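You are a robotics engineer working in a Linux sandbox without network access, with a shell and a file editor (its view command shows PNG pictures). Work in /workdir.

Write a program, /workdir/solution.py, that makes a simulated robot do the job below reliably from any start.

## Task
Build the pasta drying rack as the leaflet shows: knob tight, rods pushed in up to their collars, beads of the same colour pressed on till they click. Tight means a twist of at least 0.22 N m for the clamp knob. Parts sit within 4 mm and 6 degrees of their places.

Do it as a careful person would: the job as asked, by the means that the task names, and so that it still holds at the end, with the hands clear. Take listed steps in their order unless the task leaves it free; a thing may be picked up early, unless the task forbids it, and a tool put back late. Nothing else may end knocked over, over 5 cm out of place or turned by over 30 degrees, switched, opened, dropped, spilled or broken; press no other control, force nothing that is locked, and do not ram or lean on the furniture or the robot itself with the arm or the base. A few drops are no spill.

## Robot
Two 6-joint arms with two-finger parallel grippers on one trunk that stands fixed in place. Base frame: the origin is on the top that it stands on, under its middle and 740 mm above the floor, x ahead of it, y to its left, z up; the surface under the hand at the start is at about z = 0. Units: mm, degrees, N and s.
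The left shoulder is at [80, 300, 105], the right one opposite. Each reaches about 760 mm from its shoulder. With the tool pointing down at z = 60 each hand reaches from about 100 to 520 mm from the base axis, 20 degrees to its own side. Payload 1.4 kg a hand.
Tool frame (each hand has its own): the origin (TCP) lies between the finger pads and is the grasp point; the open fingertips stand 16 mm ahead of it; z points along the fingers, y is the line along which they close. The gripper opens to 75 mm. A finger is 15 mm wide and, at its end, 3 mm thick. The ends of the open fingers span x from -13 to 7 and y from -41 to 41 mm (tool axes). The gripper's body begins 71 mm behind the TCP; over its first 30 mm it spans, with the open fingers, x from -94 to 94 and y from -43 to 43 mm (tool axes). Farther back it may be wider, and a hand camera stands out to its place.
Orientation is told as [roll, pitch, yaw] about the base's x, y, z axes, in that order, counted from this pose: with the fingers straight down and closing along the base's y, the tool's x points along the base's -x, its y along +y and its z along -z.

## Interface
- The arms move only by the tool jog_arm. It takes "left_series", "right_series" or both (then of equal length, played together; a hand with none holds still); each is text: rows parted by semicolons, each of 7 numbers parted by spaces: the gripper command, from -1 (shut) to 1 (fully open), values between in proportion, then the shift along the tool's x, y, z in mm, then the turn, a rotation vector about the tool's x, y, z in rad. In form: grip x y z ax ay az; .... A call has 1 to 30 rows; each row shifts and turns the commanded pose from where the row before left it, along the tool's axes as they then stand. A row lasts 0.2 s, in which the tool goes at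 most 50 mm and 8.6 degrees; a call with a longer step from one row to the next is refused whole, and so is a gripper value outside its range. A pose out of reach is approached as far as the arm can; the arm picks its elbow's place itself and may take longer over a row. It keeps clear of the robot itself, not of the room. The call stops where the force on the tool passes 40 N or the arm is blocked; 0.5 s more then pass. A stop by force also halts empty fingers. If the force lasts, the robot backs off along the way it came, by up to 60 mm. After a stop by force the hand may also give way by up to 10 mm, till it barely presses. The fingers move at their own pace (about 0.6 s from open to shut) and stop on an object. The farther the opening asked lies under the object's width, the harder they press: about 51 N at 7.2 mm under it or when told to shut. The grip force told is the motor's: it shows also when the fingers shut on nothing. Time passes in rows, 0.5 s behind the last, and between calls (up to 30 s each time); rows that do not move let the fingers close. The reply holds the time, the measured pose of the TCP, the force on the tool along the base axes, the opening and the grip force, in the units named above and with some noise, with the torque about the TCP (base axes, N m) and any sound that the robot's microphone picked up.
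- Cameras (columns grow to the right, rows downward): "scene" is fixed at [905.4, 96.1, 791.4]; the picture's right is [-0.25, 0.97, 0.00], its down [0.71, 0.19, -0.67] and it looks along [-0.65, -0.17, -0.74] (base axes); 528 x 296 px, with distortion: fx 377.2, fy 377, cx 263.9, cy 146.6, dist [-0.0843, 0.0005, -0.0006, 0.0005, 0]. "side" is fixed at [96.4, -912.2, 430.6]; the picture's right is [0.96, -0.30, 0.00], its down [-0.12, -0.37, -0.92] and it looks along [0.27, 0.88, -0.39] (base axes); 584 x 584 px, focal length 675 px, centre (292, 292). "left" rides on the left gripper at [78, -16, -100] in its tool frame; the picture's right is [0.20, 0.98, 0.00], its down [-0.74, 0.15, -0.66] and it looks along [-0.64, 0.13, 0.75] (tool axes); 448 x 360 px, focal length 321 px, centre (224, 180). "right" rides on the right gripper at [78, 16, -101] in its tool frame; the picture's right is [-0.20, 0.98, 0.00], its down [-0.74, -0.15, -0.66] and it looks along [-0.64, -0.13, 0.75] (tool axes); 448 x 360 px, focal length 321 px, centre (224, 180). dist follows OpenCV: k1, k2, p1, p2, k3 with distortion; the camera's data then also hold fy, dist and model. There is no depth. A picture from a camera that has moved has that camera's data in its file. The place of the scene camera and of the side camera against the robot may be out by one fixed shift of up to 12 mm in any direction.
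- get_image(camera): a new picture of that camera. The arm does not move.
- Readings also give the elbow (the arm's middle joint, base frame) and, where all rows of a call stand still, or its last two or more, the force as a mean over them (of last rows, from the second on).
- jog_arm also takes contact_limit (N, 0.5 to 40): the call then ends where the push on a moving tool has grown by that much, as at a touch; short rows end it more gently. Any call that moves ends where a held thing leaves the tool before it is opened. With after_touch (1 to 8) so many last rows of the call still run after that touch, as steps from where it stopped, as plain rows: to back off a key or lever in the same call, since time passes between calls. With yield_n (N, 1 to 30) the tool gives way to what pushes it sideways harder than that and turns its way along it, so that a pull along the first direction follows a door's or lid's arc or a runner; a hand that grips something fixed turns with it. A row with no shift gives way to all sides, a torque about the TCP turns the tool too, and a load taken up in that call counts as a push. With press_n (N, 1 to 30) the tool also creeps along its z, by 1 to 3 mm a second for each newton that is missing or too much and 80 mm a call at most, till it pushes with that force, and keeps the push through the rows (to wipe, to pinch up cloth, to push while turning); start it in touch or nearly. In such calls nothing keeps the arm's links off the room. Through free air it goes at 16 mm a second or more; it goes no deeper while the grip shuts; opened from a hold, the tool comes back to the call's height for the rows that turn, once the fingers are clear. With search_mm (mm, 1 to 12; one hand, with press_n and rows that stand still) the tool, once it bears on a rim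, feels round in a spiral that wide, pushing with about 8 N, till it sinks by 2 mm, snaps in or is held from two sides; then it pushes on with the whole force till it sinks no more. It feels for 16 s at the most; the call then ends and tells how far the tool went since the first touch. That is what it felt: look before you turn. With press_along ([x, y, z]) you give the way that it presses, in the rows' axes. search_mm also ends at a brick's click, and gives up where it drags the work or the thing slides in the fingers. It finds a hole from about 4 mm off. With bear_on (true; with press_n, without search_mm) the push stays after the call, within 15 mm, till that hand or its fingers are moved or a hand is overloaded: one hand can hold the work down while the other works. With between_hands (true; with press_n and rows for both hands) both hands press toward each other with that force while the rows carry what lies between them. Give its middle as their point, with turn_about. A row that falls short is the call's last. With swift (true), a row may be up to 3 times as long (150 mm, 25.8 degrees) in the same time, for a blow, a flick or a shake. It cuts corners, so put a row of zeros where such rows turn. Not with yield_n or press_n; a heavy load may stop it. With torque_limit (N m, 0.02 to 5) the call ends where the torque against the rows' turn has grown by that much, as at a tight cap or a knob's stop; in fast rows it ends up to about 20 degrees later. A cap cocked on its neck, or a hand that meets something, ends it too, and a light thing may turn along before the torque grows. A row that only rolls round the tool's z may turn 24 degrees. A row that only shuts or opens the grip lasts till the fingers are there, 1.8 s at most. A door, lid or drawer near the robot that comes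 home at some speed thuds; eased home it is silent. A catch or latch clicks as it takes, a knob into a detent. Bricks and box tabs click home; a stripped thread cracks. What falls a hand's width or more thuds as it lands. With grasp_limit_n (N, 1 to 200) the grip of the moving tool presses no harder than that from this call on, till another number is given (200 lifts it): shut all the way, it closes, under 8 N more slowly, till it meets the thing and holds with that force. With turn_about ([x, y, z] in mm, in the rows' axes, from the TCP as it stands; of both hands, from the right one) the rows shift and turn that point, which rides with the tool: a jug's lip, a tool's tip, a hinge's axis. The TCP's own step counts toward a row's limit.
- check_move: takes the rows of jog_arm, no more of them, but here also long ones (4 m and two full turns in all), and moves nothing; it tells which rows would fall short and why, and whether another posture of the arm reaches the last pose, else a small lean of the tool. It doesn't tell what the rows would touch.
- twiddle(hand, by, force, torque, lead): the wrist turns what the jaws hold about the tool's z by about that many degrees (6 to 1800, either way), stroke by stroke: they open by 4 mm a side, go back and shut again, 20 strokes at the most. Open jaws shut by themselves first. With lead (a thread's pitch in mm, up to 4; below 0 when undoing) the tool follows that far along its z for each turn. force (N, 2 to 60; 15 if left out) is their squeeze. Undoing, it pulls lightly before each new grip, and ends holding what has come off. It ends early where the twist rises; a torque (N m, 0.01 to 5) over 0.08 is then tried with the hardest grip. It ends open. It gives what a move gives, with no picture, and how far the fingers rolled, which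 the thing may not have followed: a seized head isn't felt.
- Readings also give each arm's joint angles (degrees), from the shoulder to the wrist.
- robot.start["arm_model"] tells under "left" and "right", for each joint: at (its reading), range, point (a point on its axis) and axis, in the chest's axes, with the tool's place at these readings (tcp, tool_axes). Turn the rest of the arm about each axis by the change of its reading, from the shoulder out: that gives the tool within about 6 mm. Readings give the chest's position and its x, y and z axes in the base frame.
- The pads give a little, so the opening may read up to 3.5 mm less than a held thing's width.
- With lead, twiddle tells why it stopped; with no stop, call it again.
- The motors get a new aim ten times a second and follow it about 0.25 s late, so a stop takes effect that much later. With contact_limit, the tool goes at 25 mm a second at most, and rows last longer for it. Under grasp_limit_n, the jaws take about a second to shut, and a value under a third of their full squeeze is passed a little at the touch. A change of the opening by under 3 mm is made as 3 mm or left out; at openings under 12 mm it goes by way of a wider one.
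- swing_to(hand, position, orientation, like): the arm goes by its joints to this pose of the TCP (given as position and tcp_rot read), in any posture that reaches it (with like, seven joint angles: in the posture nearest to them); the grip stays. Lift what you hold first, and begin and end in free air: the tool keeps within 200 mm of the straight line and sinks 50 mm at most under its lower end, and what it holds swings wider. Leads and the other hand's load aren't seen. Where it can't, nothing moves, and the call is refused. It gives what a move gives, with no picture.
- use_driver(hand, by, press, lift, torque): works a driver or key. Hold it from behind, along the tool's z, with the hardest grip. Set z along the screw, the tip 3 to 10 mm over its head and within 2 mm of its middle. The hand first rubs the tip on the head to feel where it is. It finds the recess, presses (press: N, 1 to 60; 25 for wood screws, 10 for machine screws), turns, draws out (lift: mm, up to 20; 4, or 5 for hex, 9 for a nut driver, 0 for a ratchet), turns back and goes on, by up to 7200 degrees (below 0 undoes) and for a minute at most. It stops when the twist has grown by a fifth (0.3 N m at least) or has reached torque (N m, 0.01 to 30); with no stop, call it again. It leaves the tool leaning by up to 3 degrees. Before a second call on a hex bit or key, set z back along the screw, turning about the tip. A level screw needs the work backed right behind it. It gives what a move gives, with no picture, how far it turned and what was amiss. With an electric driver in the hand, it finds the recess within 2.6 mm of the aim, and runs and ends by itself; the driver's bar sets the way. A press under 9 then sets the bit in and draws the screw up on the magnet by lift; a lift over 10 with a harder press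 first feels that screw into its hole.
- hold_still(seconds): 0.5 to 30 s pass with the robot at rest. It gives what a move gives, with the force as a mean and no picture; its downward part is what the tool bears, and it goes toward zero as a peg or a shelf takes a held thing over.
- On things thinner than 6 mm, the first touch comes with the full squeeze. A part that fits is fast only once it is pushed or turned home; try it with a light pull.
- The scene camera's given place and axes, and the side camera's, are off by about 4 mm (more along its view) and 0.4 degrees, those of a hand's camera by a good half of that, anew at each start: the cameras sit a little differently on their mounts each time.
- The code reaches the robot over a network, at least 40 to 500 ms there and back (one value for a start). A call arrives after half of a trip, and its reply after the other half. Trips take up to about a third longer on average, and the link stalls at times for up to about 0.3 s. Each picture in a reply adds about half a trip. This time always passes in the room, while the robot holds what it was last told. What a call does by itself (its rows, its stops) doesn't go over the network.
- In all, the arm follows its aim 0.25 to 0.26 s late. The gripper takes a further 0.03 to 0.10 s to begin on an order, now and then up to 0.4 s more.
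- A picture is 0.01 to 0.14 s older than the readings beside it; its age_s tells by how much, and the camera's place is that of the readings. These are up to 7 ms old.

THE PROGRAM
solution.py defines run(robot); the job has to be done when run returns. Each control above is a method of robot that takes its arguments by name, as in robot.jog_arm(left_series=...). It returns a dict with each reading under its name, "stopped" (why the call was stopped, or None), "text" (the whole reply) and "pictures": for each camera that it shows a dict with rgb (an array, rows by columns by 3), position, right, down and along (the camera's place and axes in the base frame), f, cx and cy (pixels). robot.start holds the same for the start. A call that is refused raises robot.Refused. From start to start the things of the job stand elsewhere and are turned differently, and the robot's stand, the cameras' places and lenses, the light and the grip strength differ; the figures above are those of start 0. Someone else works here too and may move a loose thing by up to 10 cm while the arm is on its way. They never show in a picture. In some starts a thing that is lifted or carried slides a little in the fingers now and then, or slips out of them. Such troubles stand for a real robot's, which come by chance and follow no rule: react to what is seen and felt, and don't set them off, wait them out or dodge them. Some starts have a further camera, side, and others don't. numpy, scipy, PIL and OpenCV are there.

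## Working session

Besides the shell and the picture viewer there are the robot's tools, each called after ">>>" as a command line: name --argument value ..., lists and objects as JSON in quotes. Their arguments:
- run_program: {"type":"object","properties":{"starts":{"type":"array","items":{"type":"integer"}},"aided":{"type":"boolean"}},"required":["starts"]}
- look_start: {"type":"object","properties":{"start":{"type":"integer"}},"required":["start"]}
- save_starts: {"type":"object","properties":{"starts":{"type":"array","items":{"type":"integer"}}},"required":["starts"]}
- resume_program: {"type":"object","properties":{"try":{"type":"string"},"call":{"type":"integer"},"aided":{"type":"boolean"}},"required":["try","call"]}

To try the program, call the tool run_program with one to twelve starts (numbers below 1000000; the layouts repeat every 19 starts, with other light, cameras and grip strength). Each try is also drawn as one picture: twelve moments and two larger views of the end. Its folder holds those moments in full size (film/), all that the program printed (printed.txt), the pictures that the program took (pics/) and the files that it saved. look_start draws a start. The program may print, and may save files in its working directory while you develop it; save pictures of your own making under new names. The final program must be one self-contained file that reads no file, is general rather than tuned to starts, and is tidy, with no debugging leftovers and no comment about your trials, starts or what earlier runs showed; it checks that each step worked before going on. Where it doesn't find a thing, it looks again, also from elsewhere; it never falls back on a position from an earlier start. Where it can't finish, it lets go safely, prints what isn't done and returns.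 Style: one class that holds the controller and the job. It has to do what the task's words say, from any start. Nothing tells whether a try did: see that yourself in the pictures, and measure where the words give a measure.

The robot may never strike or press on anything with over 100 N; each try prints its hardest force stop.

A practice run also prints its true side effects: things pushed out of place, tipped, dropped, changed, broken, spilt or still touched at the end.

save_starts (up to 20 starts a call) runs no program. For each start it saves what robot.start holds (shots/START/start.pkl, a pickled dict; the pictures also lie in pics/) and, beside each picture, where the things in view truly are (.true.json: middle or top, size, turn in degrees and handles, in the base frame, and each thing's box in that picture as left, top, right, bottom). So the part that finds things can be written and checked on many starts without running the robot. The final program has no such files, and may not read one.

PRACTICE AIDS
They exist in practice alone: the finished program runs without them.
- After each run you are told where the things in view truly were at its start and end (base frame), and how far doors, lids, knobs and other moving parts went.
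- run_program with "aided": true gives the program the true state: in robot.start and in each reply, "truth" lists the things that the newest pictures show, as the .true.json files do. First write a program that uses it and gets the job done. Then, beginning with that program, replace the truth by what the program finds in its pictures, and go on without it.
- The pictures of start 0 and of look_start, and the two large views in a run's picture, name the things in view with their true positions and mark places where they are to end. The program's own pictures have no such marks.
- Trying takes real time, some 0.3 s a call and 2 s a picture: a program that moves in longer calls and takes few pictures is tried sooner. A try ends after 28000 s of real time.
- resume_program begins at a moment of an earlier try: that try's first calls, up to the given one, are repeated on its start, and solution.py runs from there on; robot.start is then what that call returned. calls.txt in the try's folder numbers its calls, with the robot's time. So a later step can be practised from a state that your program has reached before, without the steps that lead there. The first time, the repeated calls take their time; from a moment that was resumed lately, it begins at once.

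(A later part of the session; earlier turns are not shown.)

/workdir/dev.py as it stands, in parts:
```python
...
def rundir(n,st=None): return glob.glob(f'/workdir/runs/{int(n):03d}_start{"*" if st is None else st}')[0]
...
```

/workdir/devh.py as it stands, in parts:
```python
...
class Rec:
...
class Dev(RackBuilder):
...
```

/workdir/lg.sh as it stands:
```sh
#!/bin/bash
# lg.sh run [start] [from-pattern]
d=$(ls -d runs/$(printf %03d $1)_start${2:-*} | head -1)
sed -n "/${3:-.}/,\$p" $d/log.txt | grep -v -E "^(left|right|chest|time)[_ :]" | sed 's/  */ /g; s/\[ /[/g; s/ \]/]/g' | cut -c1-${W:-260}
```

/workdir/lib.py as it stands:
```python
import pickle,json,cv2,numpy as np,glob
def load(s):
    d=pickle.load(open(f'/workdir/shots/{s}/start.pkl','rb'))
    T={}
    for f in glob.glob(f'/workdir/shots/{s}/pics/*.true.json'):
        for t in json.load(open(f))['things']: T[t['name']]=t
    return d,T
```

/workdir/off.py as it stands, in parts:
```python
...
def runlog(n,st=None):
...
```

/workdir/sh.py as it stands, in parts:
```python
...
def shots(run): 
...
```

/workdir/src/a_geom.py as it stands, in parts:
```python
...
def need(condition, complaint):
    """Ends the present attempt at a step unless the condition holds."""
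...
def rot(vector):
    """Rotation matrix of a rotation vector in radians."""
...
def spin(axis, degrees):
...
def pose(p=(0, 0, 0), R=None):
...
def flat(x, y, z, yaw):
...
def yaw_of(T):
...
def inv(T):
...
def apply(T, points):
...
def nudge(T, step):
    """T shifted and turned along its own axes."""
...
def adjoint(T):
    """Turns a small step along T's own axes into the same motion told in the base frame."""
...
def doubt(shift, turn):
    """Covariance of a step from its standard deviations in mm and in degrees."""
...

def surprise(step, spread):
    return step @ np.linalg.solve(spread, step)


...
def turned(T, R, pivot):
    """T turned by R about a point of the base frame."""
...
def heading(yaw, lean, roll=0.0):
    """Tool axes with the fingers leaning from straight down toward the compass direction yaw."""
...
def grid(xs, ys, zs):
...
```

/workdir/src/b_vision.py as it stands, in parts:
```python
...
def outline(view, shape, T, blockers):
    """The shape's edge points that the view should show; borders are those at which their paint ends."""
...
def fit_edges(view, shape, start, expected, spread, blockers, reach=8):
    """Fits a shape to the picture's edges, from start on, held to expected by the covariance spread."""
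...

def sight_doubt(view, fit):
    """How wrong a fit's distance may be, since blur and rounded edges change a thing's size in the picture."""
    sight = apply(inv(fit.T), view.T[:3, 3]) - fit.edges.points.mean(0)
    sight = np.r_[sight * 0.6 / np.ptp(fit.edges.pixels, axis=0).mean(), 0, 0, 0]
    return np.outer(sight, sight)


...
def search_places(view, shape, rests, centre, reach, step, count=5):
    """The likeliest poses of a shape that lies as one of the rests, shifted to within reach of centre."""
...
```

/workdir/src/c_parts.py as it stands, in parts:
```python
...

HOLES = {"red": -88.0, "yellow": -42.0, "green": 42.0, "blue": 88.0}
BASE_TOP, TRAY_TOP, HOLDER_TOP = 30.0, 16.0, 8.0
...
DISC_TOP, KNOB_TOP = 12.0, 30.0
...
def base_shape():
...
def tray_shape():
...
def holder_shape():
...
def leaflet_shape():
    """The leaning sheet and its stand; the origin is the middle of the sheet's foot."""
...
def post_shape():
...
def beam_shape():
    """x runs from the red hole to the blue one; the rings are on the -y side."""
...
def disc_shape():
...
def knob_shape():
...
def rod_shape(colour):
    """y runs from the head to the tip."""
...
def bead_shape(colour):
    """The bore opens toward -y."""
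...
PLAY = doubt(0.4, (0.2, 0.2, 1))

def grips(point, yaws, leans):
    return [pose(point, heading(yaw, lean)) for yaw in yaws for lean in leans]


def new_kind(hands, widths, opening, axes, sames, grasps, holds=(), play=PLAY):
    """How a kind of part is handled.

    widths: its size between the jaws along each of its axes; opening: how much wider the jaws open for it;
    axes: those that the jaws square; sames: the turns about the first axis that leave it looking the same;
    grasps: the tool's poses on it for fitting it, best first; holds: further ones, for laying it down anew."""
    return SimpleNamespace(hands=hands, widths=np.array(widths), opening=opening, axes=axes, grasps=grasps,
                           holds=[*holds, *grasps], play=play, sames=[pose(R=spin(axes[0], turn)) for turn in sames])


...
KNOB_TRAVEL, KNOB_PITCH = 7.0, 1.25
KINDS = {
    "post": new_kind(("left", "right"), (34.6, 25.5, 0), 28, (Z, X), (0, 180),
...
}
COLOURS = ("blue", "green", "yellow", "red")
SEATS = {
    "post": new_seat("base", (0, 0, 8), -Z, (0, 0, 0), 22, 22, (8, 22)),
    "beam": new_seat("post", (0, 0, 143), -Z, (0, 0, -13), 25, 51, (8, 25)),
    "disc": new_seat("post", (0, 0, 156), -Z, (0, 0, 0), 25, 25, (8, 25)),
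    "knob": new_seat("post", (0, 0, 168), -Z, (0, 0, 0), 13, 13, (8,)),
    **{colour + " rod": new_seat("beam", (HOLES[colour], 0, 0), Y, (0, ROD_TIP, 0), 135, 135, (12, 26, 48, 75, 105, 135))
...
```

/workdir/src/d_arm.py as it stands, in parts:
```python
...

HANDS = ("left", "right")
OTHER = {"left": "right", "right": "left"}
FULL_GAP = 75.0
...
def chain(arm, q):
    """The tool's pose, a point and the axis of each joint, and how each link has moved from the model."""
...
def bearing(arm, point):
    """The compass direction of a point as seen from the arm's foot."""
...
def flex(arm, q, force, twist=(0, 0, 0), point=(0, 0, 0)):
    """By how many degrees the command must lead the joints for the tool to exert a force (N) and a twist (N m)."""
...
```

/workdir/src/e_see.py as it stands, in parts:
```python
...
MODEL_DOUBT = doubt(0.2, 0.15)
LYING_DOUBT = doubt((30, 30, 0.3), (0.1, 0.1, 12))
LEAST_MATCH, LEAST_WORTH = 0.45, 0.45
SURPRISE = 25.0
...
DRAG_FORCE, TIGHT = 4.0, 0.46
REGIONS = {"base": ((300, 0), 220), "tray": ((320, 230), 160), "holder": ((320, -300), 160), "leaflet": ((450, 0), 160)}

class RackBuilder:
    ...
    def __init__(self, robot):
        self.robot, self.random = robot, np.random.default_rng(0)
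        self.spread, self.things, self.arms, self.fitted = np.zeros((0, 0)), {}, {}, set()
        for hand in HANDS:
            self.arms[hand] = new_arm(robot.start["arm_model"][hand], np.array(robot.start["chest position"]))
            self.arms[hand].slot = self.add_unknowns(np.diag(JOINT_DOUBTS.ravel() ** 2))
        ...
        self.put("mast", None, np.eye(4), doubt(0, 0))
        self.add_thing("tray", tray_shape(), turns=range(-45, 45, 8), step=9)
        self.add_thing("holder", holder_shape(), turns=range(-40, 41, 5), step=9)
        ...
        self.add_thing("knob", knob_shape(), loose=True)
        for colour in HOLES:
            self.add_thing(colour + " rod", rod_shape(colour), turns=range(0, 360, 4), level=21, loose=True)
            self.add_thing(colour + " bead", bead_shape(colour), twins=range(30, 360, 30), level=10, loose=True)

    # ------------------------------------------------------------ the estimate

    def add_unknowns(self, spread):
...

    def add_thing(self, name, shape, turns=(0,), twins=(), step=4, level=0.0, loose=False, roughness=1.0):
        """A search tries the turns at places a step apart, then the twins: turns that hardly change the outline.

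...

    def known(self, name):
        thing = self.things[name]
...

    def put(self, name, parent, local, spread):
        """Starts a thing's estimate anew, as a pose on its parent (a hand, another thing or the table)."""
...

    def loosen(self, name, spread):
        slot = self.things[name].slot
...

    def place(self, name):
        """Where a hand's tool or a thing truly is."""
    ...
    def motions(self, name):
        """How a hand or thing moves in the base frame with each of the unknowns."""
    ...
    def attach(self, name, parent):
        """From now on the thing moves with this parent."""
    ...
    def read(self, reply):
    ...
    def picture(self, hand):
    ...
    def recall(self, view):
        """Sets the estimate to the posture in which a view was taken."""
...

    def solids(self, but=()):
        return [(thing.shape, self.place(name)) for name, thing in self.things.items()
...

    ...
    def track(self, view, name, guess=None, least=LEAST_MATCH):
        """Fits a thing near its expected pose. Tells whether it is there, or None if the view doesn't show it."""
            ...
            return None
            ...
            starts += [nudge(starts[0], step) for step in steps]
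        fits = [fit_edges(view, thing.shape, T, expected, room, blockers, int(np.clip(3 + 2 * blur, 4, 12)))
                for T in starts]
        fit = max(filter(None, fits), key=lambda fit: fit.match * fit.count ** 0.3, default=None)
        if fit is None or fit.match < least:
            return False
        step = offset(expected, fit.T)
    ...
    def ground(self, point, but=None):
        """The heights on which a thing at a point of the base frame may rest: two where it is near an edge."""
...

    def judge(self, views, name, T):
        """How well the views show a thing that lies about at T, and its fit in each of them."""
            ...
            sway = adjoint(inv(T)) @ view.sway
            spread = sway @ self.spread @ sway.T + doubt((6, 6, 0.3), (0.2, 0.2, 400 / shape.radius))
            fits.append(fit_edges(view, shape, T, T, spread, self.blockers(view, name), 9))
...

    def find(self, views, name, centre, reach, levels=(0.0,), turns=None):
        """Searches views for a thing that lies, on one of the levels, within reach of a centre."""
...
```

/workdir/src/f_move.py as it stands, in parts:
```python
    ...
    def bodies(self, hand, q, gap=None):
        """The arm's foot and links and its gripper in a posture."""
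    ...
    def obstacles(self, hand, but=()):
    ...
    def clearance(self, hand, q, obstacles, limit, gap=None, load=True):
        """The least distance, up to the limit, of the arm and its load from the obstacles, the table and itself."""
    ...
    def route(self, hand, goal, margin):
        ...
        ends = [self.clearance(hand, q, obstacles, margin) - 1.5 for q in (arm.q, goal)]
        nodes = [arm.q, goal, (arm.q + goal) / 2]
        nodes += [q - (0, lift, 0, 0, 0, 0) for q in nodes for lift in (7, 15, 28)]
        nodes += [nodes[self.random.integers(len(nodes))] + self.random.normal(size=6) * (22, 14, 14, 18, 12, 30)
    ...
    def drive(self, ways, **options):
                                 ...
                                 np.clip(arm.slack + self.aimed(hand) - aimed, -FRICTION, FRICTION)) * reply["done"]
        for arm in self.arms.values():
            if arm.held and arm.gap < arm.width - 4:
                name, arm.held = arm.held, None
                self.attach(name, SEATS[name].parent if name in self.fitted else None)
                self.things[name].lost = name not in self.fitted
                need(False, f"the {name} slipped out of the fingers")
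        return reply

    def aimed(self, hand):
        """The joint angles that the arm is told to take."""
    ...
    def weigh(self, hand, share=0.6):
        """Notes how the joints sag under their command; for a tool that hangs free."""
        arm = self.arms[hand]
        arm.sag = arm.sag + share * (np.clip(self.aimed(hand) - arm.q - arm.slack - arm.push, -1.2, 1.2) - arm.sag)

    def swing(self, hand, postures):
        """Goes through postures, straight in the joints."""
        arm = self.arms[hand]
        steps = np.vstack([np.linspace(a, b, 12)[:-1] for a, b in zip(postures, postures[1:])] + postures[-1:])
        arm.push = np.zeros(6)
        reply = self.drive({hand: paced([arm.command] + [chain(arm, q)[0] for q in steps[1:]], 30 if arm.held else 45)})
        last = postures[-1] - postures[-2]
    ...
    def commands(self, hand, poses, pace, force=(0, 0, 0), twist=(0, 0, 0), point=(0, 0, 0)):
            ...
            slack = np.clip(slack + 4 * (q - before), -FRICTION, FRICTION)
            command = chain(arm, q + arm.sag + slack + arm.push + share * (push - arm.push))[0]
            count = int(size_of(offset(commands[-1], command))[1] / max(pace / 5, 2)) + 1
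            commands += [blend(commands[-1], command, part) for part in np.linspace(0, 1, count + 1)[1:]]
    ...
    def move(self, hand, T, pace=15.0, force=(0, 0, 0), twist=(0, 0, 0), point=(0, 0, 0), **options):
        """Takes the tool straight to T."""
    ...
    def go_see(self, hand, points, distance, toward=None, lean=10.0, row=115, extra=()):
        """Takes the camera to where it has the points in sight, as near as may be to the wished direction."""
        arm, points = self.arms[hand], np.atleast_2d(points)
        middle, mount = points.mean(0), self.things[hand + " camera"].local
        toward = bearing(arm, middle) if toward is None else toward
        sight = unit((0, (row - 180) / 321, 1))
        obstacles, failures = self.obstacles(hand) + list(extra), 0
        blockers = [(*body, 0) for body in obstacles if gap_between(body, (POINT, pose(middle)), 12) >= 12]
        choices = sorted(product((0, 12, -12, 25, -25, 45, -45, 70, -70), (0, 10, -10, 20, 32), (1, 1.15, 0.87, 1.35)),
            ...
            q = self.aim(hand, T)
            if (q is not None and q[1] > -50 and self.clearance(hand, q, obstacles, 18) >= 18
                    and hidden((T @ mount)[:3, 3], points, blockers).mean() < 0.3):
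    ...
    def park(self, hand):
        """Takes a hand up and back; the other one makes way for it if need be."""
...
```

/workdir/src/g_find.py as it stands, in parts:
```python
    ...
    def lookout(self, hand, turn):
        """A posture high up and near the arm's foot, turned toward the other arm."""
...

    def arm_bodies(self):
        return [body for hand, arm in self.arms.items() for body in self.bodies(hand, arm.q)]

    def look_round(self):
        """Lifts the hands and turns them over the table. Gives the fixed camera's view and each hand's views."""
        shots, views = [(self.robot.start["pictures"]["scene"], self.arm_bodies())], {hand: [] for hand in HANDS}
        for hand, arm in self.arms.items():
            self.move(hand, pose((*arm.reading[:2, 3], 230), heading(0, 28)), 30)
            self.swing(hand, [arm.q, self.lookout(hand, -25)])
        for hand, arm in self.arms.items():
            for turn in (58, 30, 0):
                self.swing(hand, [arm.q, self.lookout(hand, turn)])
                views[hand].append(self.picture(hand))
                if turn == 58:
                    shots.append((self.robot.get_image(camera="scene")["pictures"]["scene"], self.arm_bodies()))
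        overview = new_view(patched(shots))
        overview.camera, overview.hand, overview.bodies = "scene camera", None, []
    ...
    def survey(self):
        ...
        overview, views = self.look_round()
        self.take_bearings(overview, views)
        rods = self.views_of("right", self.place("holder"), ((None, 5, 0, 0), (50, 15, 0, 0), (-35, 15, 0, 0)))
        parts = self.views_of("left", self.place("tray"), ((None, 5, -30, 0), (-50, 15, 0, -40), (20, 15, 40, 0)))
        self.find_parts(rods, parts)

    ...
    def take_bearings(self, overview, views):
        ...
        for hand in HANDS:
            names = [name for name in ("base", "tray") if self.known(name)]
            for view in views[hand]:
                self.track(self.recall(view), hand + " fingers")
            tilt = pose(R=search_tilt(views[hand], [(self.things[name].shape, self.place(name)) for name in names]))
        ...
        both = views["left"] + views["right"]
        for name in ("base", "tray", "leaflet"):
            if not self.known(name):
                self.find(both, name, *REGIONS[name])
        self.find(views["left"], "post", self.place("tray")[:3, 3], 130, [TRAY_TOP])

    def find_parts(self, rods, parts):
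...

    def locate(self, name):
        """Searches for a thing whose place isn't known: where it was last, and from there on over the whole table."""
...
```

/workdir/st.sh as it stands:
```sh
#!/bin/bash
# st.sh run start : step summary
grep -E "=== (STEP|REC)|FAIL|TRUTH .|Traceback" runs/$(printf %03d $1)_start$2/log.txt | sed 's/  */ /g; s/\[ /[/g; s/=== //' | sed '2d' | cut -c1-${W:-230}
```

```bash
cd /workdir && W=200 ./lg.sh 31 20 "^#220 " | grep -v -E "^ *(post|beam|knob|base|tray|holder) |PIC" | awk 'NR>12' | grep -n -E "torque_limit|FAIL|RECOV" | head -14; W=190 ./lg.sh 31 20 "^#220 " | grep -v -E "^ *(post|beam|knob|base|tray|holder) |PIC" | grep -B4 -A9 -m1 "torque_limit"
```

```text
3:!!! FAIL the knob is not where it was
4:=== RECOVER
10:!!! FAIL the knob is not where it was
11:=== RECOVER
17:!!! FAIL the knob is not where it was
18:=== RECOVER
24:!!! FAIL the knob is not where it was
```

```bash
cd /workdir && for s in 29 38 47; do echo == $s; W=200 ./lg.sh 31 $s "STEP tighten_knob" | grep -v -E "^ *(post|beam|knob|base|tray|holder) |PIC" | head -16 | sed 's/ M\[.*\] g/ g/'; done 2>&1 | cut -c1-210
```

```text
== 29
=== STEP tighten_knob t230 cpu37 19:48:27
#142 t232 l 1r d[0.3 0.4 0.4] at[261.5 38. 246.3] dq[-0.2 0.3 -1. 0.4 -0.2 -0.1] F[0.6 -0.3 -0.6] g48.1 
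#143 t233 l 2r d[1.4 -1.6 -2.4] at[263. 36.4 243.9] dq[-0. 0.3 0.3 -0.5 -0.4 -0.3] F[0.3 -1.5 1.] g48.1 
#146 t236 l 7r d[15.2 -20.6 -34.] at[277.8 15.8 208.9] dq[-0.3 0.1 0.6 -0.9 -0.6 -0.5] F[0.4 -0.4 0.7] g48.1 
#147 t238 l 10r d[-0.4 -2.2 -2.] at[277.4 13.6 206.9] dq[0. 0. 0. 0. 0. 0.] F[-1.9 4.9 -3.4] g48.1 left hand out of reach, approached as far as the arm can: row 8 (row 8: the arm
#148 t241 l 11r d[-0.4 -1. 0.3] at[277. 12.6 207.2] dq[1.6 4.6 -6.1 8.4 5.2 14.4] F[0.1 1.1 -1.] g48.1 
#149 t242 l 1r d[-0.5 -0.4 0.] at[276.5 12.2 207.2] dq[1.5 4.7 -6.2 8.4 5.1 14.1] F[0.3 1.1 -0.4] g32.1 
#150 t246 l 18r {'torque_limit': 0.3} d[4.9 2.8 -1.8] at[281.4 15. 205.4] dq[0.5 -4.5 7.3 -8.3 3.5 13.9] F[-3.4 1.8 -0.1] g32.1 
#151 t247 l 1r d[0.5 1.1 -1.4] at[281.9 16.1 204.] dq[0.4 -4.5 7. -8.3 3. 13.8] F[-1.3 1. 0.3] g48.1 
#152 t248 l 20r d[-0.7 2.2 -8.8] at[281.2 18.4 195.2] dq[0. 0. 0. 0. 0. 0.] F[-1. 0.1 -1.4] g48.1 left hand out of reach, approached as far as the arm can: row 2 (row 2: joint 4 
#156 t270 l 96r d[-3.2 -3.7 10.4] at[278. 14.6 205.6] dq[1.5 4.7 -6.5 8.4 4.4 12.8] F[0.5 0.6 -1.] g48.1 
#157 t271 l 1r d[-0.3 -0.6 -0.1] at[277.7 14. 205.5] dq[1.3 4.6 -6.5 8.4 4.3 12.4] F[0.4 2.6 -1.2] g32.1 
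#158 t276 l 19r {'torque_limit': 0.3} d[3.7 0.5 -1.7] at[281.4 14.6 203.8] dq[0.4 -3.3 5.2 -5.9 3.2 11.9] F[-2.3 0.9 1.4] g32.1 
#159 t277 l 1r d[-1.4 3.2 -6.1] at[280.1 17.8 197.7] dq[0.5 -4.4 5.4 -7.4 3. 12.2] F[-1.5 0.5 -0.6] g48.1 
#160 t278 l 19r d[1.8 1.3 0.3] at[281.9 19.1 198.] dq[0. 0. 0. 0. 0. 0.] F[-1.8 2. -0.5] g48.1 left hand out of reach, approached as far as the arm can: row 1 (row 1: joint 4 at its
#164 t300 l 96r d[-3.5 -4.4 7.6] at[278.4 14.7 205.6] dq[1.8 4.6 -6.4 8.5 5.3 14.2] F[-0.1 1.3 -1.3] g48.1 
== 38
=== STEP tighten_knob t282 cpu49 19:49:39
#167 t283 r 1r d[0.4 0. 0.3] at[341.1 -166.2 218.] dq[0.5 0. -0. -0.5 -0.2 0.4] F[0.6 -0.5 1.5] g47.6 
#168 t286 r 16r d[-1.3 29.2 -9.2] at[339.9 -137. 208.8] dq[0. 0. 0. 0. 0. 0.] F[0.5 -5. -3.3] g47.6 right hand out of reach, approached as far as the arm can: row 15 (row 15: the 
!!! FAIL there is no way to the knob
=== RECOVER
 TRUTH 
#169 t287 l 1r d[-1.4 4.7 4.8] at[343.1 -32.2 253.] dq[-0.1 0.9 -0.5 -0.5 -0.6 -0.] F[-1.6 3.1 -0.1] g54.0 
#169 t287 r 1r d[0.1 5.1 4.1] at[340. -131.9 212.9] dq[-0.6 -0. 0.7 -0.1 -0.1 0.1] F[0.5 -3.1 -1.7] g47.6 
#170 t288 r 1r d[0. 0. 0.1] at[340. -131.9 213.] dq[-0.6 -0. 0.7 -0.1 -0.1 0.1] F[0. -3.4 -2.2] g47.6 
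#171 t289 r 4r d[0.5 -0.6 0.8] at[340.5 -132.5 213.8] dq[0. 0. 0. 0. 0. 0.] F[2.6 -2.5 -1.7] g47.6 right hand out of reach, approached as far as the arm can: row 1 (row 1: the arm
!!! FAIL there is no way to the knob
=== RECOVER
 TRUTH 
#172 t290 l 1r d[-2.6 4.2 5.] at[340.4 -27.6 258.] dq[-0.1 0.2 0.6 -1.5 -0.1 0.1] F[2.6 0.3 3.7] g54.0 
#172 t290 r 1r d[0.2 7.3 2.] at[340.6 -125.6 215.8] dq[-0.5 -0. 0.2 0.7 0.8 0.] F[2.2 -2.2 0.1] g47.6 
#173 t291 r 1r d[0.2 0.5 0.1] at[340.8 -125.1 215.9] dq[-0.4 -0. 0.2 0.8 1. 0.2] F[0.2 -2. -1.8] g47.6 
== 47
```

```bash
cd /workdir && cat > t40.py <<'E'
from off import *
import re
for st in (29,47,38):
    L=runlog(31,st); calls={c[0]:c for c in L['calls']}
    c=Dev(Rec(SimpleNamespace(start=L['start'],Refused=RuntimeError)))
    rows=[]
    for l in open(rundir(31,st)+'/log.txt'):
        m=re.match(r'#(\d+) t\d+ ([lr]) \d+r .* dq\[(.*?)\]',l)
        if m and 'reach' not in l and 'stopped' not in l:
            n=int(m[1]); h='left' if m[2]=='l' else 'right'; dq=np.array(m[3].split(),float); r=calls[n][3]; a=c.arms[h]
            q=np.array(r[h+'_joint angles'])[a.joints]
            e=flex(a,q,-np.array(r[h+'_force']),-np.array(r[h+'_moment']))
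            rows.append(np.r_[n,dq,e])
    R=np.array(rows); D=R[:,1:7]-R[:,7:]
    print(st,len(R),'median',np.median(D,0),'mad',np.median(np.abs(D-np.median(D,0)),0)*1.5,'p90',np.percentile(np.abs(D),90,axis=0))
    bad=np.abs(D).max(1)>2
    print(' bad',bad.sum(),R[bad,0].astype(int)[:400:6])
    big=(np.abs(R[:,7:]).max(1)>2.5)&~bad
    print(' big',big.sum()); print(R[big][:4])
E
python3 t40.py
```

```text
29 821 median [-0.09 -0.46 -0.03 -0.59 -0.43 -0.18] mad [0.44 0.69 0.52 2.81 1.22 0.82] p90 [ 1.15  3.95  5.19  6.32  2.87 12.29]
 bad 450 [   1   41   72   91  111  127  148  158  172  184  198  208  224  230  240  256  266  282  292  306  324  340  361  373  388  398  408  419  435  445  459  467  477  505  514  546  575  591  600
  616  629  635  643  653  665  682  697  708  722  730  734  744  753  771  785  800  818  831  843  870  890  910  929  947  964  979 1001]
 big 87
[[ 83.    -0.2    1.     0.5    1.3   -1.6   -0.2   -0.25   1.31   1.42   2.92  -1.25  -0.46]
 [333.    -0.3    0.8    1.3    2.3   -2.2   -3.4   -0.12   1.52   1.19   1.07  -1.01  -2.66]
 [334.    -0.3    0.8    1.4    2.3   -2.    -2.9   -0.07   1.59   1.48   2.6   -0.66  -1.69]
 [336.    -0.1    1.     1.2    2.7   -1.7   -2.9   -0.17   1.83   1.94   4.62  -0.49  -2.1 ]]
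47 72 median [-0.02 -0.02  0.17  0.41  0.03 -0.02] mad [0.32 0.36 0.47 2.15 0.78 0.35] p90 [0.54 0.54 0.8  2.95 1.07 0.47]
 bad 27 [  2  35  58  82 106]
 big 0
[]
38 129 median [ 0.01 -0.04 -0.06  0.33  0.18  0.03] mad [0.29 0.44 0.54 3.06 0.8  0.37] p90 [0.55 0.83 1.18 5.73 1.32 0.61]
 bad 68 [  1  41  55  68  76 104 117 136 153 169 175 184]
 big 7
[[66.    0.    0.2   0.3   1.    1.1   5.4  -0.33  0.35  0.63  2.45  0.92  5.46]
 [67.   -0.2   0.3  -0.2  -0.6   1.6   5.1  -0.53  0.09 -0.14 -1.98  1.81  4.67]
 [70.   -0.2   0.3  -0.2   0.2   1.8   4.2  -0.41  0.09 -0.12 -1.36  1.08  4.12]
 [75.   -0.3   0.6  -0.6   0.9   1.3   5.1  -0.34  0.02  0.12  0.57  0.56  4.69]]
```

```bash
cd /workdir && W=200 ./lg.sh 31 29 "STEP fit_bead_green" | grep -v -E "^ *(post|beam|knob|base|holder) " | head -32 | sed 's/ dq\[[^]]*\]//; s/ M\[[^]]*\]//' | cut -c1-170; W=150 ./st.sh 31 29 | grep -E "STEP|FAIL" | cut -c1-70 | tr '\n' ';'
```

```text
=== STEP fit_bead_green t1296 cpu65 20:08:04
#645 t1300 r 17r d[-125.1 -282. 19.8] at[248. -329.9 205.4] F[1.3 0.6 0.2] g28.9 
#646 t1301 l 1r d[0. 0. 0.] at[356.8 163.8 203.3] F[0.4 0.9 0.3] g39.7 
#647 t1304 l 9r d[-122.3 196.3 -116.] at[234.4 360.1 87.3] F[0.8 -1.1 -0.2] g39.7 
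#648 t1304 PIC left
 green bead False m0.15 n60 d[-0.8 -0.1 0.] [-0. 0. 0.2] -> [242.7 327.9 26.1] y3.4 t0.0
!!! FAIL the green bead is not where it was
=== RECOVER
 TRUTH red bead [245 248 26] y164 t90 e[2 4 0] | green bead [238 359 26] y173 t90 e[5 -31 0]
#649 t1305 l 1r d[-3.5 4.6 2.1] at[232. 364.7 89.5] F[-1. -0.5 -2.5] g39.7 
#649 t1305 r 1r d[-1.2 0.6 -1.] at[246.2 -329.7 203.8] F[0.9 -0.2 2.1] g28.9 
#650 t1311 l 26r d[-29.9 -98.3 60.9] at[202.2 266.4 150.3] F[1.3 1.8 1.7] g39.7 
#651 t1311 PIC left
 tray True m0.76 n82 d[-1.3 2.4 0.2] [0.6 0.1 0.3] -> [331.5 247.6 -0.3] y3.1 t0.5
 green bead True m0.92 n60 d[0. 1.1 -0.] [-0. -0. 5.2] -> [240.7 362.8 26.] y-175.2 t0.0
 find green bead True 0.4s [(0.92, [241, 364, 26], 180), (0.92, [241, 364, 26], -150), (0.89, [241, 364, 26], 150), (0.83, [247, 376, 10], 180)]
#652 t1313 l 1r d[0.1 -0.1 -0.] at[202.6 265.1 150.4] F[0.2 1.1 0.2] g39.7 
#653 t1316 l 9r d[31.3 73.9 -66.7] at[233.9 339. 83.7] F[-0.8 -0.2 -0.1] g39.7 
#654 t1316 PIC left
 green bead True m0.81 n59 d[1.3 0.3 0.8] [-0. -0. -4.9] -> [240.4 363.5 26.2] y-179.3 t0.0
#655 t1318 l 7r d[0.6 13.7 -29.2] at[236. 353.3 53.8] F[-0.5 -0.9 1.] g39.7 
#656 t1318 PIC left
 green bead True m0.78 n51 d[0.7 -0.1 0.3] [0. -0. 1.3] -> [239.7 362.9 26.3] y-178.6 t0.0
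#657 t1320 l 5r d[-2.4 9.6 -16.8] at[233.3 362.3 36.4] F[0.1 -0.9 0.7] g39.7 
#658 t1322 l 4r d[3.5 -0.5 0.2] at[236.9 361.8 36.6] F[0. 0.4 -0.4] g39.7 
#659 t1323 l 3r d[-0.7 -1.6 -0.2] at[236.2 360.2 36.5] F[4. 0.4 0.6] g39.7 
#660 t1324 l 3r d[-0.7 -0.4 -1.2] at[235.4 359.8 35.3] F[-1.1 1.5 0.2] g39.7 
#661 t1325 l 1r d[0. 0.1 -0.1] at[235.5 359.9 35.2] F[0.3 -0.4 1.] g19.7 
#662 t1327 l 6r d[-3.2 2.5 30.6] at[232.2 362.4 65.8] F[-1.4 1.6 -1.1] g19.7 
#663 t1327 PIC left
 green bead True m0.83 n40 d[-0. 1. 1.2] [0.4 0. -0.1] -> [232. 364.6 57.9] y-178.2 t1.1
#665 t1337 l 38r d[63.1 -175.5 89.7] at[295.4 186.4 155.6] F[2.1 1.3 1.2] g19.7 
STEP survey t0 cpu1 19:44:04;STEP fit_post t53 cpu25 19:45:17;STEP fit_beam t105 cpu27 19:46:06;!!! FAIL the post is not where it was;STEP fit_disc t149 cpu32 19:46:55;STEP fit_knob t189 cpu35 19:47:39;!!! FAIL the knob is not where it was;STEP tighten_knob t230 cpu37 19:48:27;STEP fit_rod_blue t875 cpu44 19:56:05;!!! FAIL the blue rod is stuck in its hole;!!! FAIL the blue rod is stuck in its hole;STEP fit_rod_green t1046 cpu52 19:59:49;STEP fit_rod_yellow t1109 cpu56 20:00:58;STEP fit_rod_red t1162 cpu59 20:02:01;STEP fit_bead_blue t1218 cpu62 20:03:22;STEP fit_bead_green t1296 cpu65 20:08:04;!!! FAIL the green bead is not where it was;STEP fit_bead_yellow t1444 cpu72 20:16:46;!!! FAIL the yellow bead found no way in;!!! FAIL the yellow bead found no way in;STEP fit_bead_red t1851 cpu91 20:34:33;STEP park_left t2012 cpu98 20:40:33;STEP park_right t2016 cpu99 20:40:36;
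```

```bash
cd /workdir && cp -r src src_bak31 && python3 - <<'E'
import re
def sub(f, a, b, n=1):
    s=open('src/'+f).read(); assert s.count(a)>=1, (f,a); 
    if n==1: assert s.count(a)==1,(f,a,s.count(a))
    open('src/'+f,'w').write(s.replace(a,b))
# ---- geometry
sub('a_geom.py','''def surprise(step''','''def level_doubt(T, shift, turn):
    """The same for a thing at T, with the deviations told along the base frame's axes."""
    axes = adjoint(pose(R=T[:3, :3].T))
    return axes @ doubt(shift, turn) @ axes.T


def surprise(step''')
# ---- parts
sub('c_parts.py','''def grips(point, yaws, leans):
    return [pose(point, heading(yaw, lean)) for yaw in yaws for lean in leans]
''','''def new_rest(height, turns=(0,), twins=(), tilt=(0, 0, 0), give=(0.3, 0.1), level=None):
    """A way in which a thing may lie: its origin at a height over the ground, tilted by so many degrees.

    A search tries the turns and then the twins, which hardly change the outline. give tells by how many mm and
    degrees it may lie askew, and level the only ground on which it can lie so."""
    return SimpleNamespace(T=pose(height * Z, rot(np.radians(tilt))), turns=turns, twins=twins, give=give, level=level)


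RESTS = {
    "tray": [new_rest(0, range(-45, 45, 8), level=0)],
    "holder": [new_rest(0, range(-40, 41, 5), level=0)],
    "leaflet": [new_rest(0, range(-30, 31, 5), level=0)],
    "base": [new_rest(0, range(-90, 90, 10), level=0)],
    "post": [new_rest(-12, range(-90, 90, 30), [90], level=TRAY_TOP), new_rest(0, range(-90, 90, 30), [90]),
             new_rest(12.7, range(0, 360, 6), [180], 90 * X, (2, 2)), new_rest(17.3, range(0, 360, 6), [180], 90 * Y, (2, 2))],
    "beam": [new_rest(13, range(0, 360, 6), [180]), new_rest(18, range(0, 360, 6), [180], give=(4, 4))],
    "disc": [new_rest(0), new_rest(13, range(0, 360, 30), (), 45 * X, (3, 10))],
    "knob": [new_rest(0), new_rest(16.2, range(0, 360, 30), (), 90 * Y), new_rest(KNOB_TOP, tilt=180 * X),
             new_rest(9.2, range(0, 360, 30), (), 70 * Y, (1, 4))],
    "rod": [new_rest(21, range(0, 360, 4), level=HOLDER_TOP), new_rest(8.6, range(0, 360, 4), (), -1.3 * X, (3, 2))],
    "bead": [new_rest(10, twins=range(30, 360, 30)), new_rest(10.8, tilt=90 * X), new_rest(10.5, tilt=-90 * X)],
}


def rests_of(name):
    return RESTS[name.split()[-1]]


def grips(point, yaws, leans, ahead=0.0):
    """Poses of the tool that have a point of the part so far ahead of the TCP."""
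    return [pose(point, heading(yaw, lean)) @ pose(-ahead * Z) for yaw in yaws for lean in leans]
''')
sub('c_parts.py','''def new_kind(hands, widths, opening, axes, sames, grasps, holds=(), play=PLAY):''','''def new_kind(hands, widths, opening, axes, sames, grasps, holds=(), lays=(0,), play=PLAY):''')
sub('c_parts.py','''holds: further ones, for laying it down anew."""
    return SimpleNamespace(hands=hands, widths=np.array(widths), opening=opening, axes=axes, grasps=grasps,
''','''holds: further ones, for laying it down anew;
    lays: the numbers of the rests in which it may be laid down; play: how loosely it sits once it is fitted."""
    return SimpleNamespace(hands=hands, widths=np.array(widths), opening=opening, axes=axes, grasps=grasps, lays=lays,
''')
s=open('src/c_parts.py').read()
a=s.index('KINDS = {'); b=s.index('COLOURS = ')
s=s[:a]+'''UPSIDE_DOWN = RESTS["knob"][2].T
KINDS = {
    "post": new_kind(HANDS, (34.6, 25.5, 0), 28, (Z, X), (0, 180),
                     grips((0, 0, 116), (0, 90), (25, 32, 40, 18)) + grips((0, 0, 105), (0, 90), (65, 78), 9),
                     lays=(2, 3), play=doubt((0.4, 0.4, 0.2), (0.1, 0.1, 1))),
    "beam": new_kind(HANDS, (0, 30, 26), 26, (X, Z), (0,), grips((0, 0, 7), [0], (32, 38, 43, 25)),
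                     grips((0, 0, 7), (0, 180), (0, 15))),
    "disc": new_kind(HANDS, (37, 37, 12), 19, (Z,), range(0, 360, 15), grips((-8, 0, 18.8), [0], (30, 38)),
                     grips((0, 0, 7), [0], (0, 15, -15, -28), 13)),
    "knob": new_kind(HANDS, (32, 32, 30), 22, (Z,), range(0, 360, 15), grips((-4, 0, 25), [0], (35, 42, 28)),
                     [inv(UPSIDE_DOWN) @ hold for hold in grips((0, 0, 7), [0], (45, 38), 14)]
                     + grips((0, 0, 23), [0], (0, 15, 60, 75), 8), lays=(0, 1)),
    "rod": new_kind(("right",), (10, 0, 10), 30, (Y,), range(0, 360, 10),
                    grips((0, -48, 1), [90], (30, 20, 10, 40, 0)) + grips((0, -46, 0), [90], (30, 15), 11),
                    [hold for y in (-46, 10) for hold in grips((0, y, 0), (90, -90), (0, 20), 11)],
                    lays=(1,), play=doubt((0.3, 1.5, 0.3), 1)),
    "bead": new_kind(("left",), (20.5, 21, 20.5), 20, (Y,), range(0, 360, 10), grips((0, 0.5, 0), [-90], (30, 20, 10, 40), 12.5),
                     grips((0, 0, 0), (90, -90), (0, 20, -15, 45), 12.5)),
}
'''+s[b:]
s=s.replace('HOLES = {"red"','HANDS = ("left", "right")\nHOLES = {"red"',1)
open('src/c_parts.py','w').write(s)
sub('d_arm.py','HANDS = ("left", "right")\n','')
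# ---- estimator
sub('e_see.py','LYING_DOUBT = doubt((30, 30, 0.3), (0.1, 0.1, 12))\n','')
s=open('src/e_see.py').read()
a=s.index('        self.add_thing("tray"'); b=s.index('    # ------------------------------------------------------------ the estimate')
s=s[:a]+'''        self.add_thing("tray", tray_shape(), 9)
        self.add_thing("holder", holder_shape(), 9)
        self.add_thing("leaflet", leaflet_shape(), 10, roughness=15)
        self.add_thing("base", base_shape(), 9)
        self.add_thing("post", post_shape(), 6)
        self.add_thing("beam", beam_shape(), 6)
        self.add_thing("disc", disc_shape())
        self.add_thing("knob", knob_shape())
        for colour in HOLES:
            self.add_thing(colour + " rod", rod_shape(colour))
            self.add_thing(colour + " bead", bead_shape(colour))

'''+s[b:]
a=s.index('    def add_thing('); b=s.index('    def known(')
s=s[:a]+'''    def add_thing(self, name, shape, step=4, roughness=1.0):
        """A search for the thing tries places a step apart; its freedom tells how it may move unnoticed."""
        self.things[name] = SimpleNamespace(shape=shape, step=step, roughness=roughness, parent=None, local=None, lost=False,
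                                            freedom=np.zeros((6, 6)), slot=self.add_unknowns(np.zeros((6, 6))))

'''+s[b:]
s=s.replace('''    def loosen(self, name''','''    def put_lying(self, name, T, shift, turn, give=(0.3, 0.1)):
        """Starts the estimate of a thing that lies loose, with doubts about its place and its turn."""
        self.put(name, None, T, level_doubt(T, (shift, shift, give[0]), (give[1], give[1], turn)))
        self.things[name].freedom = level_doubt(T, (30, 30, 0.3), (0.1, 0.1, 12)) * (name not in STANDS)

    def loosen(self, name''')
s=s.replace('REGIONS = {','STANDS = ("tray", "holder")\nREGIONS = {')
s=s.replace('''        self.robot, self.random = robot, np.random.default_rng(0)
''','''        self.robot, self.random, self.swerve = robot, np.random.default_rng(0), 0
''')
s=s.replace('''        fits = [fit_edges(view, thing.shape, T, expected, room, blockers, int(np.clip(3 + 2 * blur, 4, 12)))
                for T in starts]
        fit = max(filter(None, fits), key=lambda fit: fit.match * fit.count ** 0.3, default=None)
        if fit is None or fit.match < least:
''','''        fit = best_fit(view, thing.shape, starts, expected, room, blockers, int(np.clip(3 + 2 * blur, 4, 12)))
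        if fit and fit.match < 0.6 and name in self.holdings():
            starts = [nudge(expected, step) for step in self.random.multivariate_normal(np.zeros(6), thing.freedom, 40)]
            slid = best_fit(view, thing.shape, starts, expected, room + thing.freedom, blockers, 9)
            if slid and slid.match > max(fit.match + 0.15, 0.6) and slid.count > 0.6 * fit.count:
                fit, room = slid, room + thing.freedom
        if fit is None or fit.match < least:
''')
s=s.replace('''    def solids(self''','''    def holdings(self):
        return {arm.held: hand for hand, arm in self.arms.items() if arm.held}

    def solids(self''')
s=s.replace('''    def judge(self, views, name, T):''','''    def judge(self, views, name, T, give):''')
s=s.replace('''doubt((6, 6, 0.3), (0.2, 0.2, 400 / shape.radius))''','''level_doubt(T, (6, 6, give[0]), (give[1], give[1], 400 / shape.radius))''')
a=s.index('    def find('); 
s=s[:a]+'''    def guess_places(self, views, name, rest, centre, reach, levels, count):
        """The likeliest poses of a thing that lies in one way, on one of the levels, within reach of a centre."""
        thing, guesses = self.things[name], []
        for view, level in product(views, levels):
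            if rest.level in (None, level):
                poses = [flat(0, 0, level, turn) @ rest.T for turn in rest.turns]
                guesses += [(score, T) for score, T in search_places(view, thing.shape, poses, centre, reach, thing.step)
                            if score > 0.08 and (len(levels) == 1 or level in self.ground(apply(T, thing.shape.centre), name))]
        guesses = [T for _, T in sorted(guesses, key=lambda guess: -guess[0])[:count]]
        return guesses + [turned(T, spin(Z, turn), apply(T, thing.shape.centre)) for T in guesses[:2] for turn in rest.twins]

    def find(self, views, name, centre, reach, levels=(0,), rests=None):
        """Searches views for a thing that lies in its usual way or in one of the given ones."""
        rests = rests or rests_of(name)[:1]
        for view in views:
            view.sway = self.motions(self.recall(view).camera)
        verdicts = [(*self.judge(views, name, T, rest.give), T, rest) for rest in rests
                    for T in self.guess_places(views, name, rest, centre, reach, levels, 8 if rest is rests[0] else 4)]
        worth, fits, T, rest = max(verdicts, default=(0, None, None, None), key=lambda entry: (
            entry[0] - LEAST_WORTH - 0.015 * entry[3].give[0]) * sum(fit.count for fit in entry[1] if fit))
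        if worth < LEAST_WORTH:
            return False
        sightings = sorted(((view, inv(view.T) @ fit.T, fit.match * fit.count) for view, fit in zip(views, fits) if fit),
                           key=lambda sighting: -sighting[2])
        self.put_lying(name, T, 30, 12, rest.give)
        for view, local, _ in sightings:
            self.track(self.recall(view), name, view.T @ local)
        return True

    def behold(self, hand):
        """Takes a picture and improves the estimate by the stands that it shows."""
        view = self.picture(hand)
        for name in filter(self.known, STANDS):
            self.track(view, name)
        return view

    def look(self, hand, *names):
        """Takes a picture, follows the named things and those in the hands in it, and tells which it saw."""
        view = self.behold(hand)
        return {name: self.known(name) and self.track(view, name) for name in dict.fromkeys([*names, *self.holdings()])}
'''
open('src/e_see.py','w').write(s)
sub('b_vision.py','''def sight_doubt(''','''def best_fit(view, shape, starts, expected, spread, blockers, reach):
    fits = [fit_edges(view, shape, start, expected, spread, blockers, reach) for start in starts]
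    return max(filter(None, fits), key=lambda fit: fit.match * fit.count ** 0.3, default=None)


def sight_doubt(''')
# ---- motion
sub('f_move.py','''        nodes = [arm.q, goal, (arm.q + goal) / 2]
''','''        if ends[1] < -5:
            return None
        nodes = [arm.q, goal, (arm.q + goal) / 2]
''')
sub('f_move.py','''        for arm in self.arms.values():
            if arm.held and arm.gap < arm.width - 4:
                name, arm.held = arm.held, None
                self.attach(name, SEATS[name].parent if name in self.fitted else None)
                self.things[name].lost = name not in self.fitted
                need(False, f"the {name} slipped out of the fingers")
        return reply
''','''        for name, hand in self.holdings().items():
            if self.arms[hand].gap < self.arms[hand].width - 4:
                self.lose_hold(hand, name)
        return reply

    def lose_hold(self, hand, name):
        """A part has left the jaws: it stays in its hole if it was in, and else it has to be found again."""
        self.arms[hand].held = None
        if name in self.fitted or self.near_seat(name, SEATS[name].depth - 15, 4):
            self.fitted.add(name)
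            self.attach(name, SEATS[name].parent)
            self.loosen(name, doubt(1 + 5 * np.abs(SEATS[name].way), 2))
        else:
            self.attach(name, None)
            self.things[name].lost = True
        need(False, f"the {name} slipped out of the fingers")
''')
sub('f_move.py','''        """Notes how the joints sag under their command; for a tool that hangs free."""
        arm = self.arms[hand]
        arm.sag = arm.sag + share * (np.clip(self.aimed(hand) - arm.q - arm.slack - arm.push, -1.2, 1.2) - arm.sag)
''','''        """Notes how the joints sag under their command; for a tool that hangs free.

        A lead far beyond any sag means that the robot has not taken over all of the rows."""
        arm = self.arms[hand]
        lead = self.aimed(hand) - arm.q - arm.slack - arm.push
        if np.abs(lead).max() > 3.5 and np.linalg.norm(arm.force) < 5:
            arm.command = chain(arm, arm.q + arm.sag + arm.slack + arm.push)[0]
        else:
            arm.sag = arm.sag + share * (np.clip(lead, -1.2, 1.2) - arm.sag)
''')
sub('f_move.py','''            command = chain(arm, q + arm.sag + slack + arm.push + share * (push - arm.push))[0]
''','''            lead = arm.sag + slack + arm.push + share * (push - arm.push)
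            command = chain(arm, np.clip(q + lead, arm.limits[0] + 0.3, arm.limits[1] - 0.3))[0]
''')
sub('f_move.py','''        toward = bearing(arm, middle) if toward is None else toward
''','''        toward = self.swerve + (bearing(arm, middle) if toward is None else toward)
''')
sub('f_move.py','''        obstacles, failures = self.obstacles(hand) + list(extra), 0
''','''        obstacles, failures = self.obstacles(hand), 0
''')
sub('f_move.py','''self.clearance(hand, q, obstacles, 18) >= 18''','''self.clearance(hand, q, [*obstacles, *extra], 18) >= 18''')
sub('f_move.py','''        """Takes the camera to where it has the points in sight, as near as may be to the wished direction."""''','''        """Takes the camera to where it has the points in sight, as near as may be to the wished direction.

        The arm also keeps clear of the extra bodies."""''')
open('src/f_move.py','a').write('''
    def make_room(self, hand):
        """Parks the other hand, unless it holds something."""
        if not self.arms[OTHER[hand]].held:
            self.park(OTHER[hand])
''')
# ---- finding
s=open('src/g_find.py').read()
s=s.replace('''        shots, views = [(self.robot.start["pictures"]["scene"], self.arm_bodies())], {hand: [] for hand in HANDS}
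        for hand, arm in self.arms.items():
            self.move(hand, pose((*arm.reading[:2, 3], 230), heading(0, 28)), 30)
''','''        shots, views = [self.scene_shot()], {hand: [] for hand in HANDS}
        for hand, arm in self.arms.items():
            if arm.reading[2, 3] < 190:
                self.move(hand, pose((*arm.reading[:2, 3], 230), heading(0, 28)), 30)
''')
s=s.replace('''self.lookout(hand, turn)])
                views[hand].append(self.picture(hand))
                if turn == 58:
                    shots.append((self.robot.get_image(camera="scene")["pictures"]["scene"], self.arm_bodies()))
''','''self.lookout(hand, turn - abs(self.swerve) / 3)])
                views[hand].append(self.picture(hand))
                if turn == 58:
                    shots.append(self.scene_shot())
''')
s=s.replace('''    def arm_bodies(self):
        return [body for hand, arm in self.arms.items() for body in self.bodies(hand, arm.q)]
''','''    def scene_shot(self):
        """A picture of the fixed camera, and the bodies of the arms in it."""
        return (self.robot.get_image(camera="scene")["pictures"]["scene"],
                [body for hand, arm in self.arms.items() for body in self.bodies(hand, arm.q)])
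''')
s=s.replace('''        self.take_bearings(overview, views)
''','''        self.take_bearings(overview, views)
        for name in (*STANDS, "base"):
            self.locate(name)
''')
s=s.replace('''            names = [name for name in ("base", "tray") if self.known(name)]
''','''            names = [name for name in ("base", "tray") if self.known(name)]
            need(names, "neither the base nor the tray shows in the overview")
''')
s=s.replace('''        for name in ("base", "tray", "leaflet"):
            if not self.known(name):
                self.find(both, name, *REGIONS[name])
        self.find(views["left"], "post", self.place("tray")[:3, 3], 130, [TRAY_TOP])
''','''        for name, region in REGIONS.items():
            if not self.known(name):
                self.find(both, name, *region)
        if self.known("tray"):
            self.find(views["left"], "post", self.place("tray")[:3, 3], 130, [TRAY_TOP])
''')
s=s.replace('''        for colour in HOLES:
            self.find(rods, colour + " rod", holder[:3, 3], 100, [HOLDER_TOP], yaw_of(holder) + np.array([-3, 0, 3]))
''','''        in_holder = new_rest(RESTS["rod"][0].T[2, 3], yaw_of(holder) + np.array([-3, 0, 3]))
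        for colour in HOLES:
            self.find(rods, colour + " rod", holder[:3, 3], 100, [HOLDER_TOP], [in_holder])
''')
a=s.index('    def locate(')
s=s[:a]+'''    def search_at(self, views, name, spot, reach):
        """Searches views for a thing that lies near a spot in any way."""
        levels = {level for step in grid(*[(-reach, 0, reach)] * 2, 0) for level in self.ground(spot + step, name)}
        rests = rests_of(name)
        if name == "base" and self.things[name].local is not None:
            rests = [new_rest(0, yaw_of(self.place(name)) + np.arange(-80, 90, 10), level=0)]
        return self.find(views, name, spot, reach, sorted(levels | {0}), rests)

    def locate(self, name):
        """Searches for a thing whose place isn't known: where it was last, and from there on over the whole table."""
        thing = self.things[name]
        if self.known(name):
            return
        last = self.place(name if thing.local is not None else "tray" if self.known("tray") else "right")[:3, 3] * (1, 1, 0)
        spots = sorted(grid(range(150, 620, 150), range(-450, 451, 150), 0), key=lambda spot: np.linalg.norm(spot - last))
        for spot in [last, *spots]:
            hands = sorted(HANDS, key=lambda hand: (bool(self.arms[hand].held), np.linalg.norm(self.arms[hand].foot - spot)))
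            for hand in hands:
                self.make_room(hand)
                if self.go_see(hand, spot + 20 * Z, 320, None, 5, 130):
                    views = [self.behold(hand)]
                    if self.search_at(views, name, spot, 150) and (name not in SEATS or self.look_closer(hand, views, name)):
                        return
                    break
        need(False, f"the {name} is nowhere to be seen")

    def look_closer(self, hand, views, name):
        """Makes sure of a part that has just been found, and of how it lies, from another side."""
        thing, first = self.things[name], self.place(name)
        middle = apply(first, thing.shape.centre)
        if self.go_see(hand, middle, 190 + thing.shape.radius, bearing(self.arms[hand], middle) + 35, 15, 125):
            thing.lost = True
            return self.search_at([*views, self.behold(hand)], name, first[:3, 3], 30)
        return True
'''
open('src/g_find.py','w').write(s)
E
```

```text
(no output)
```

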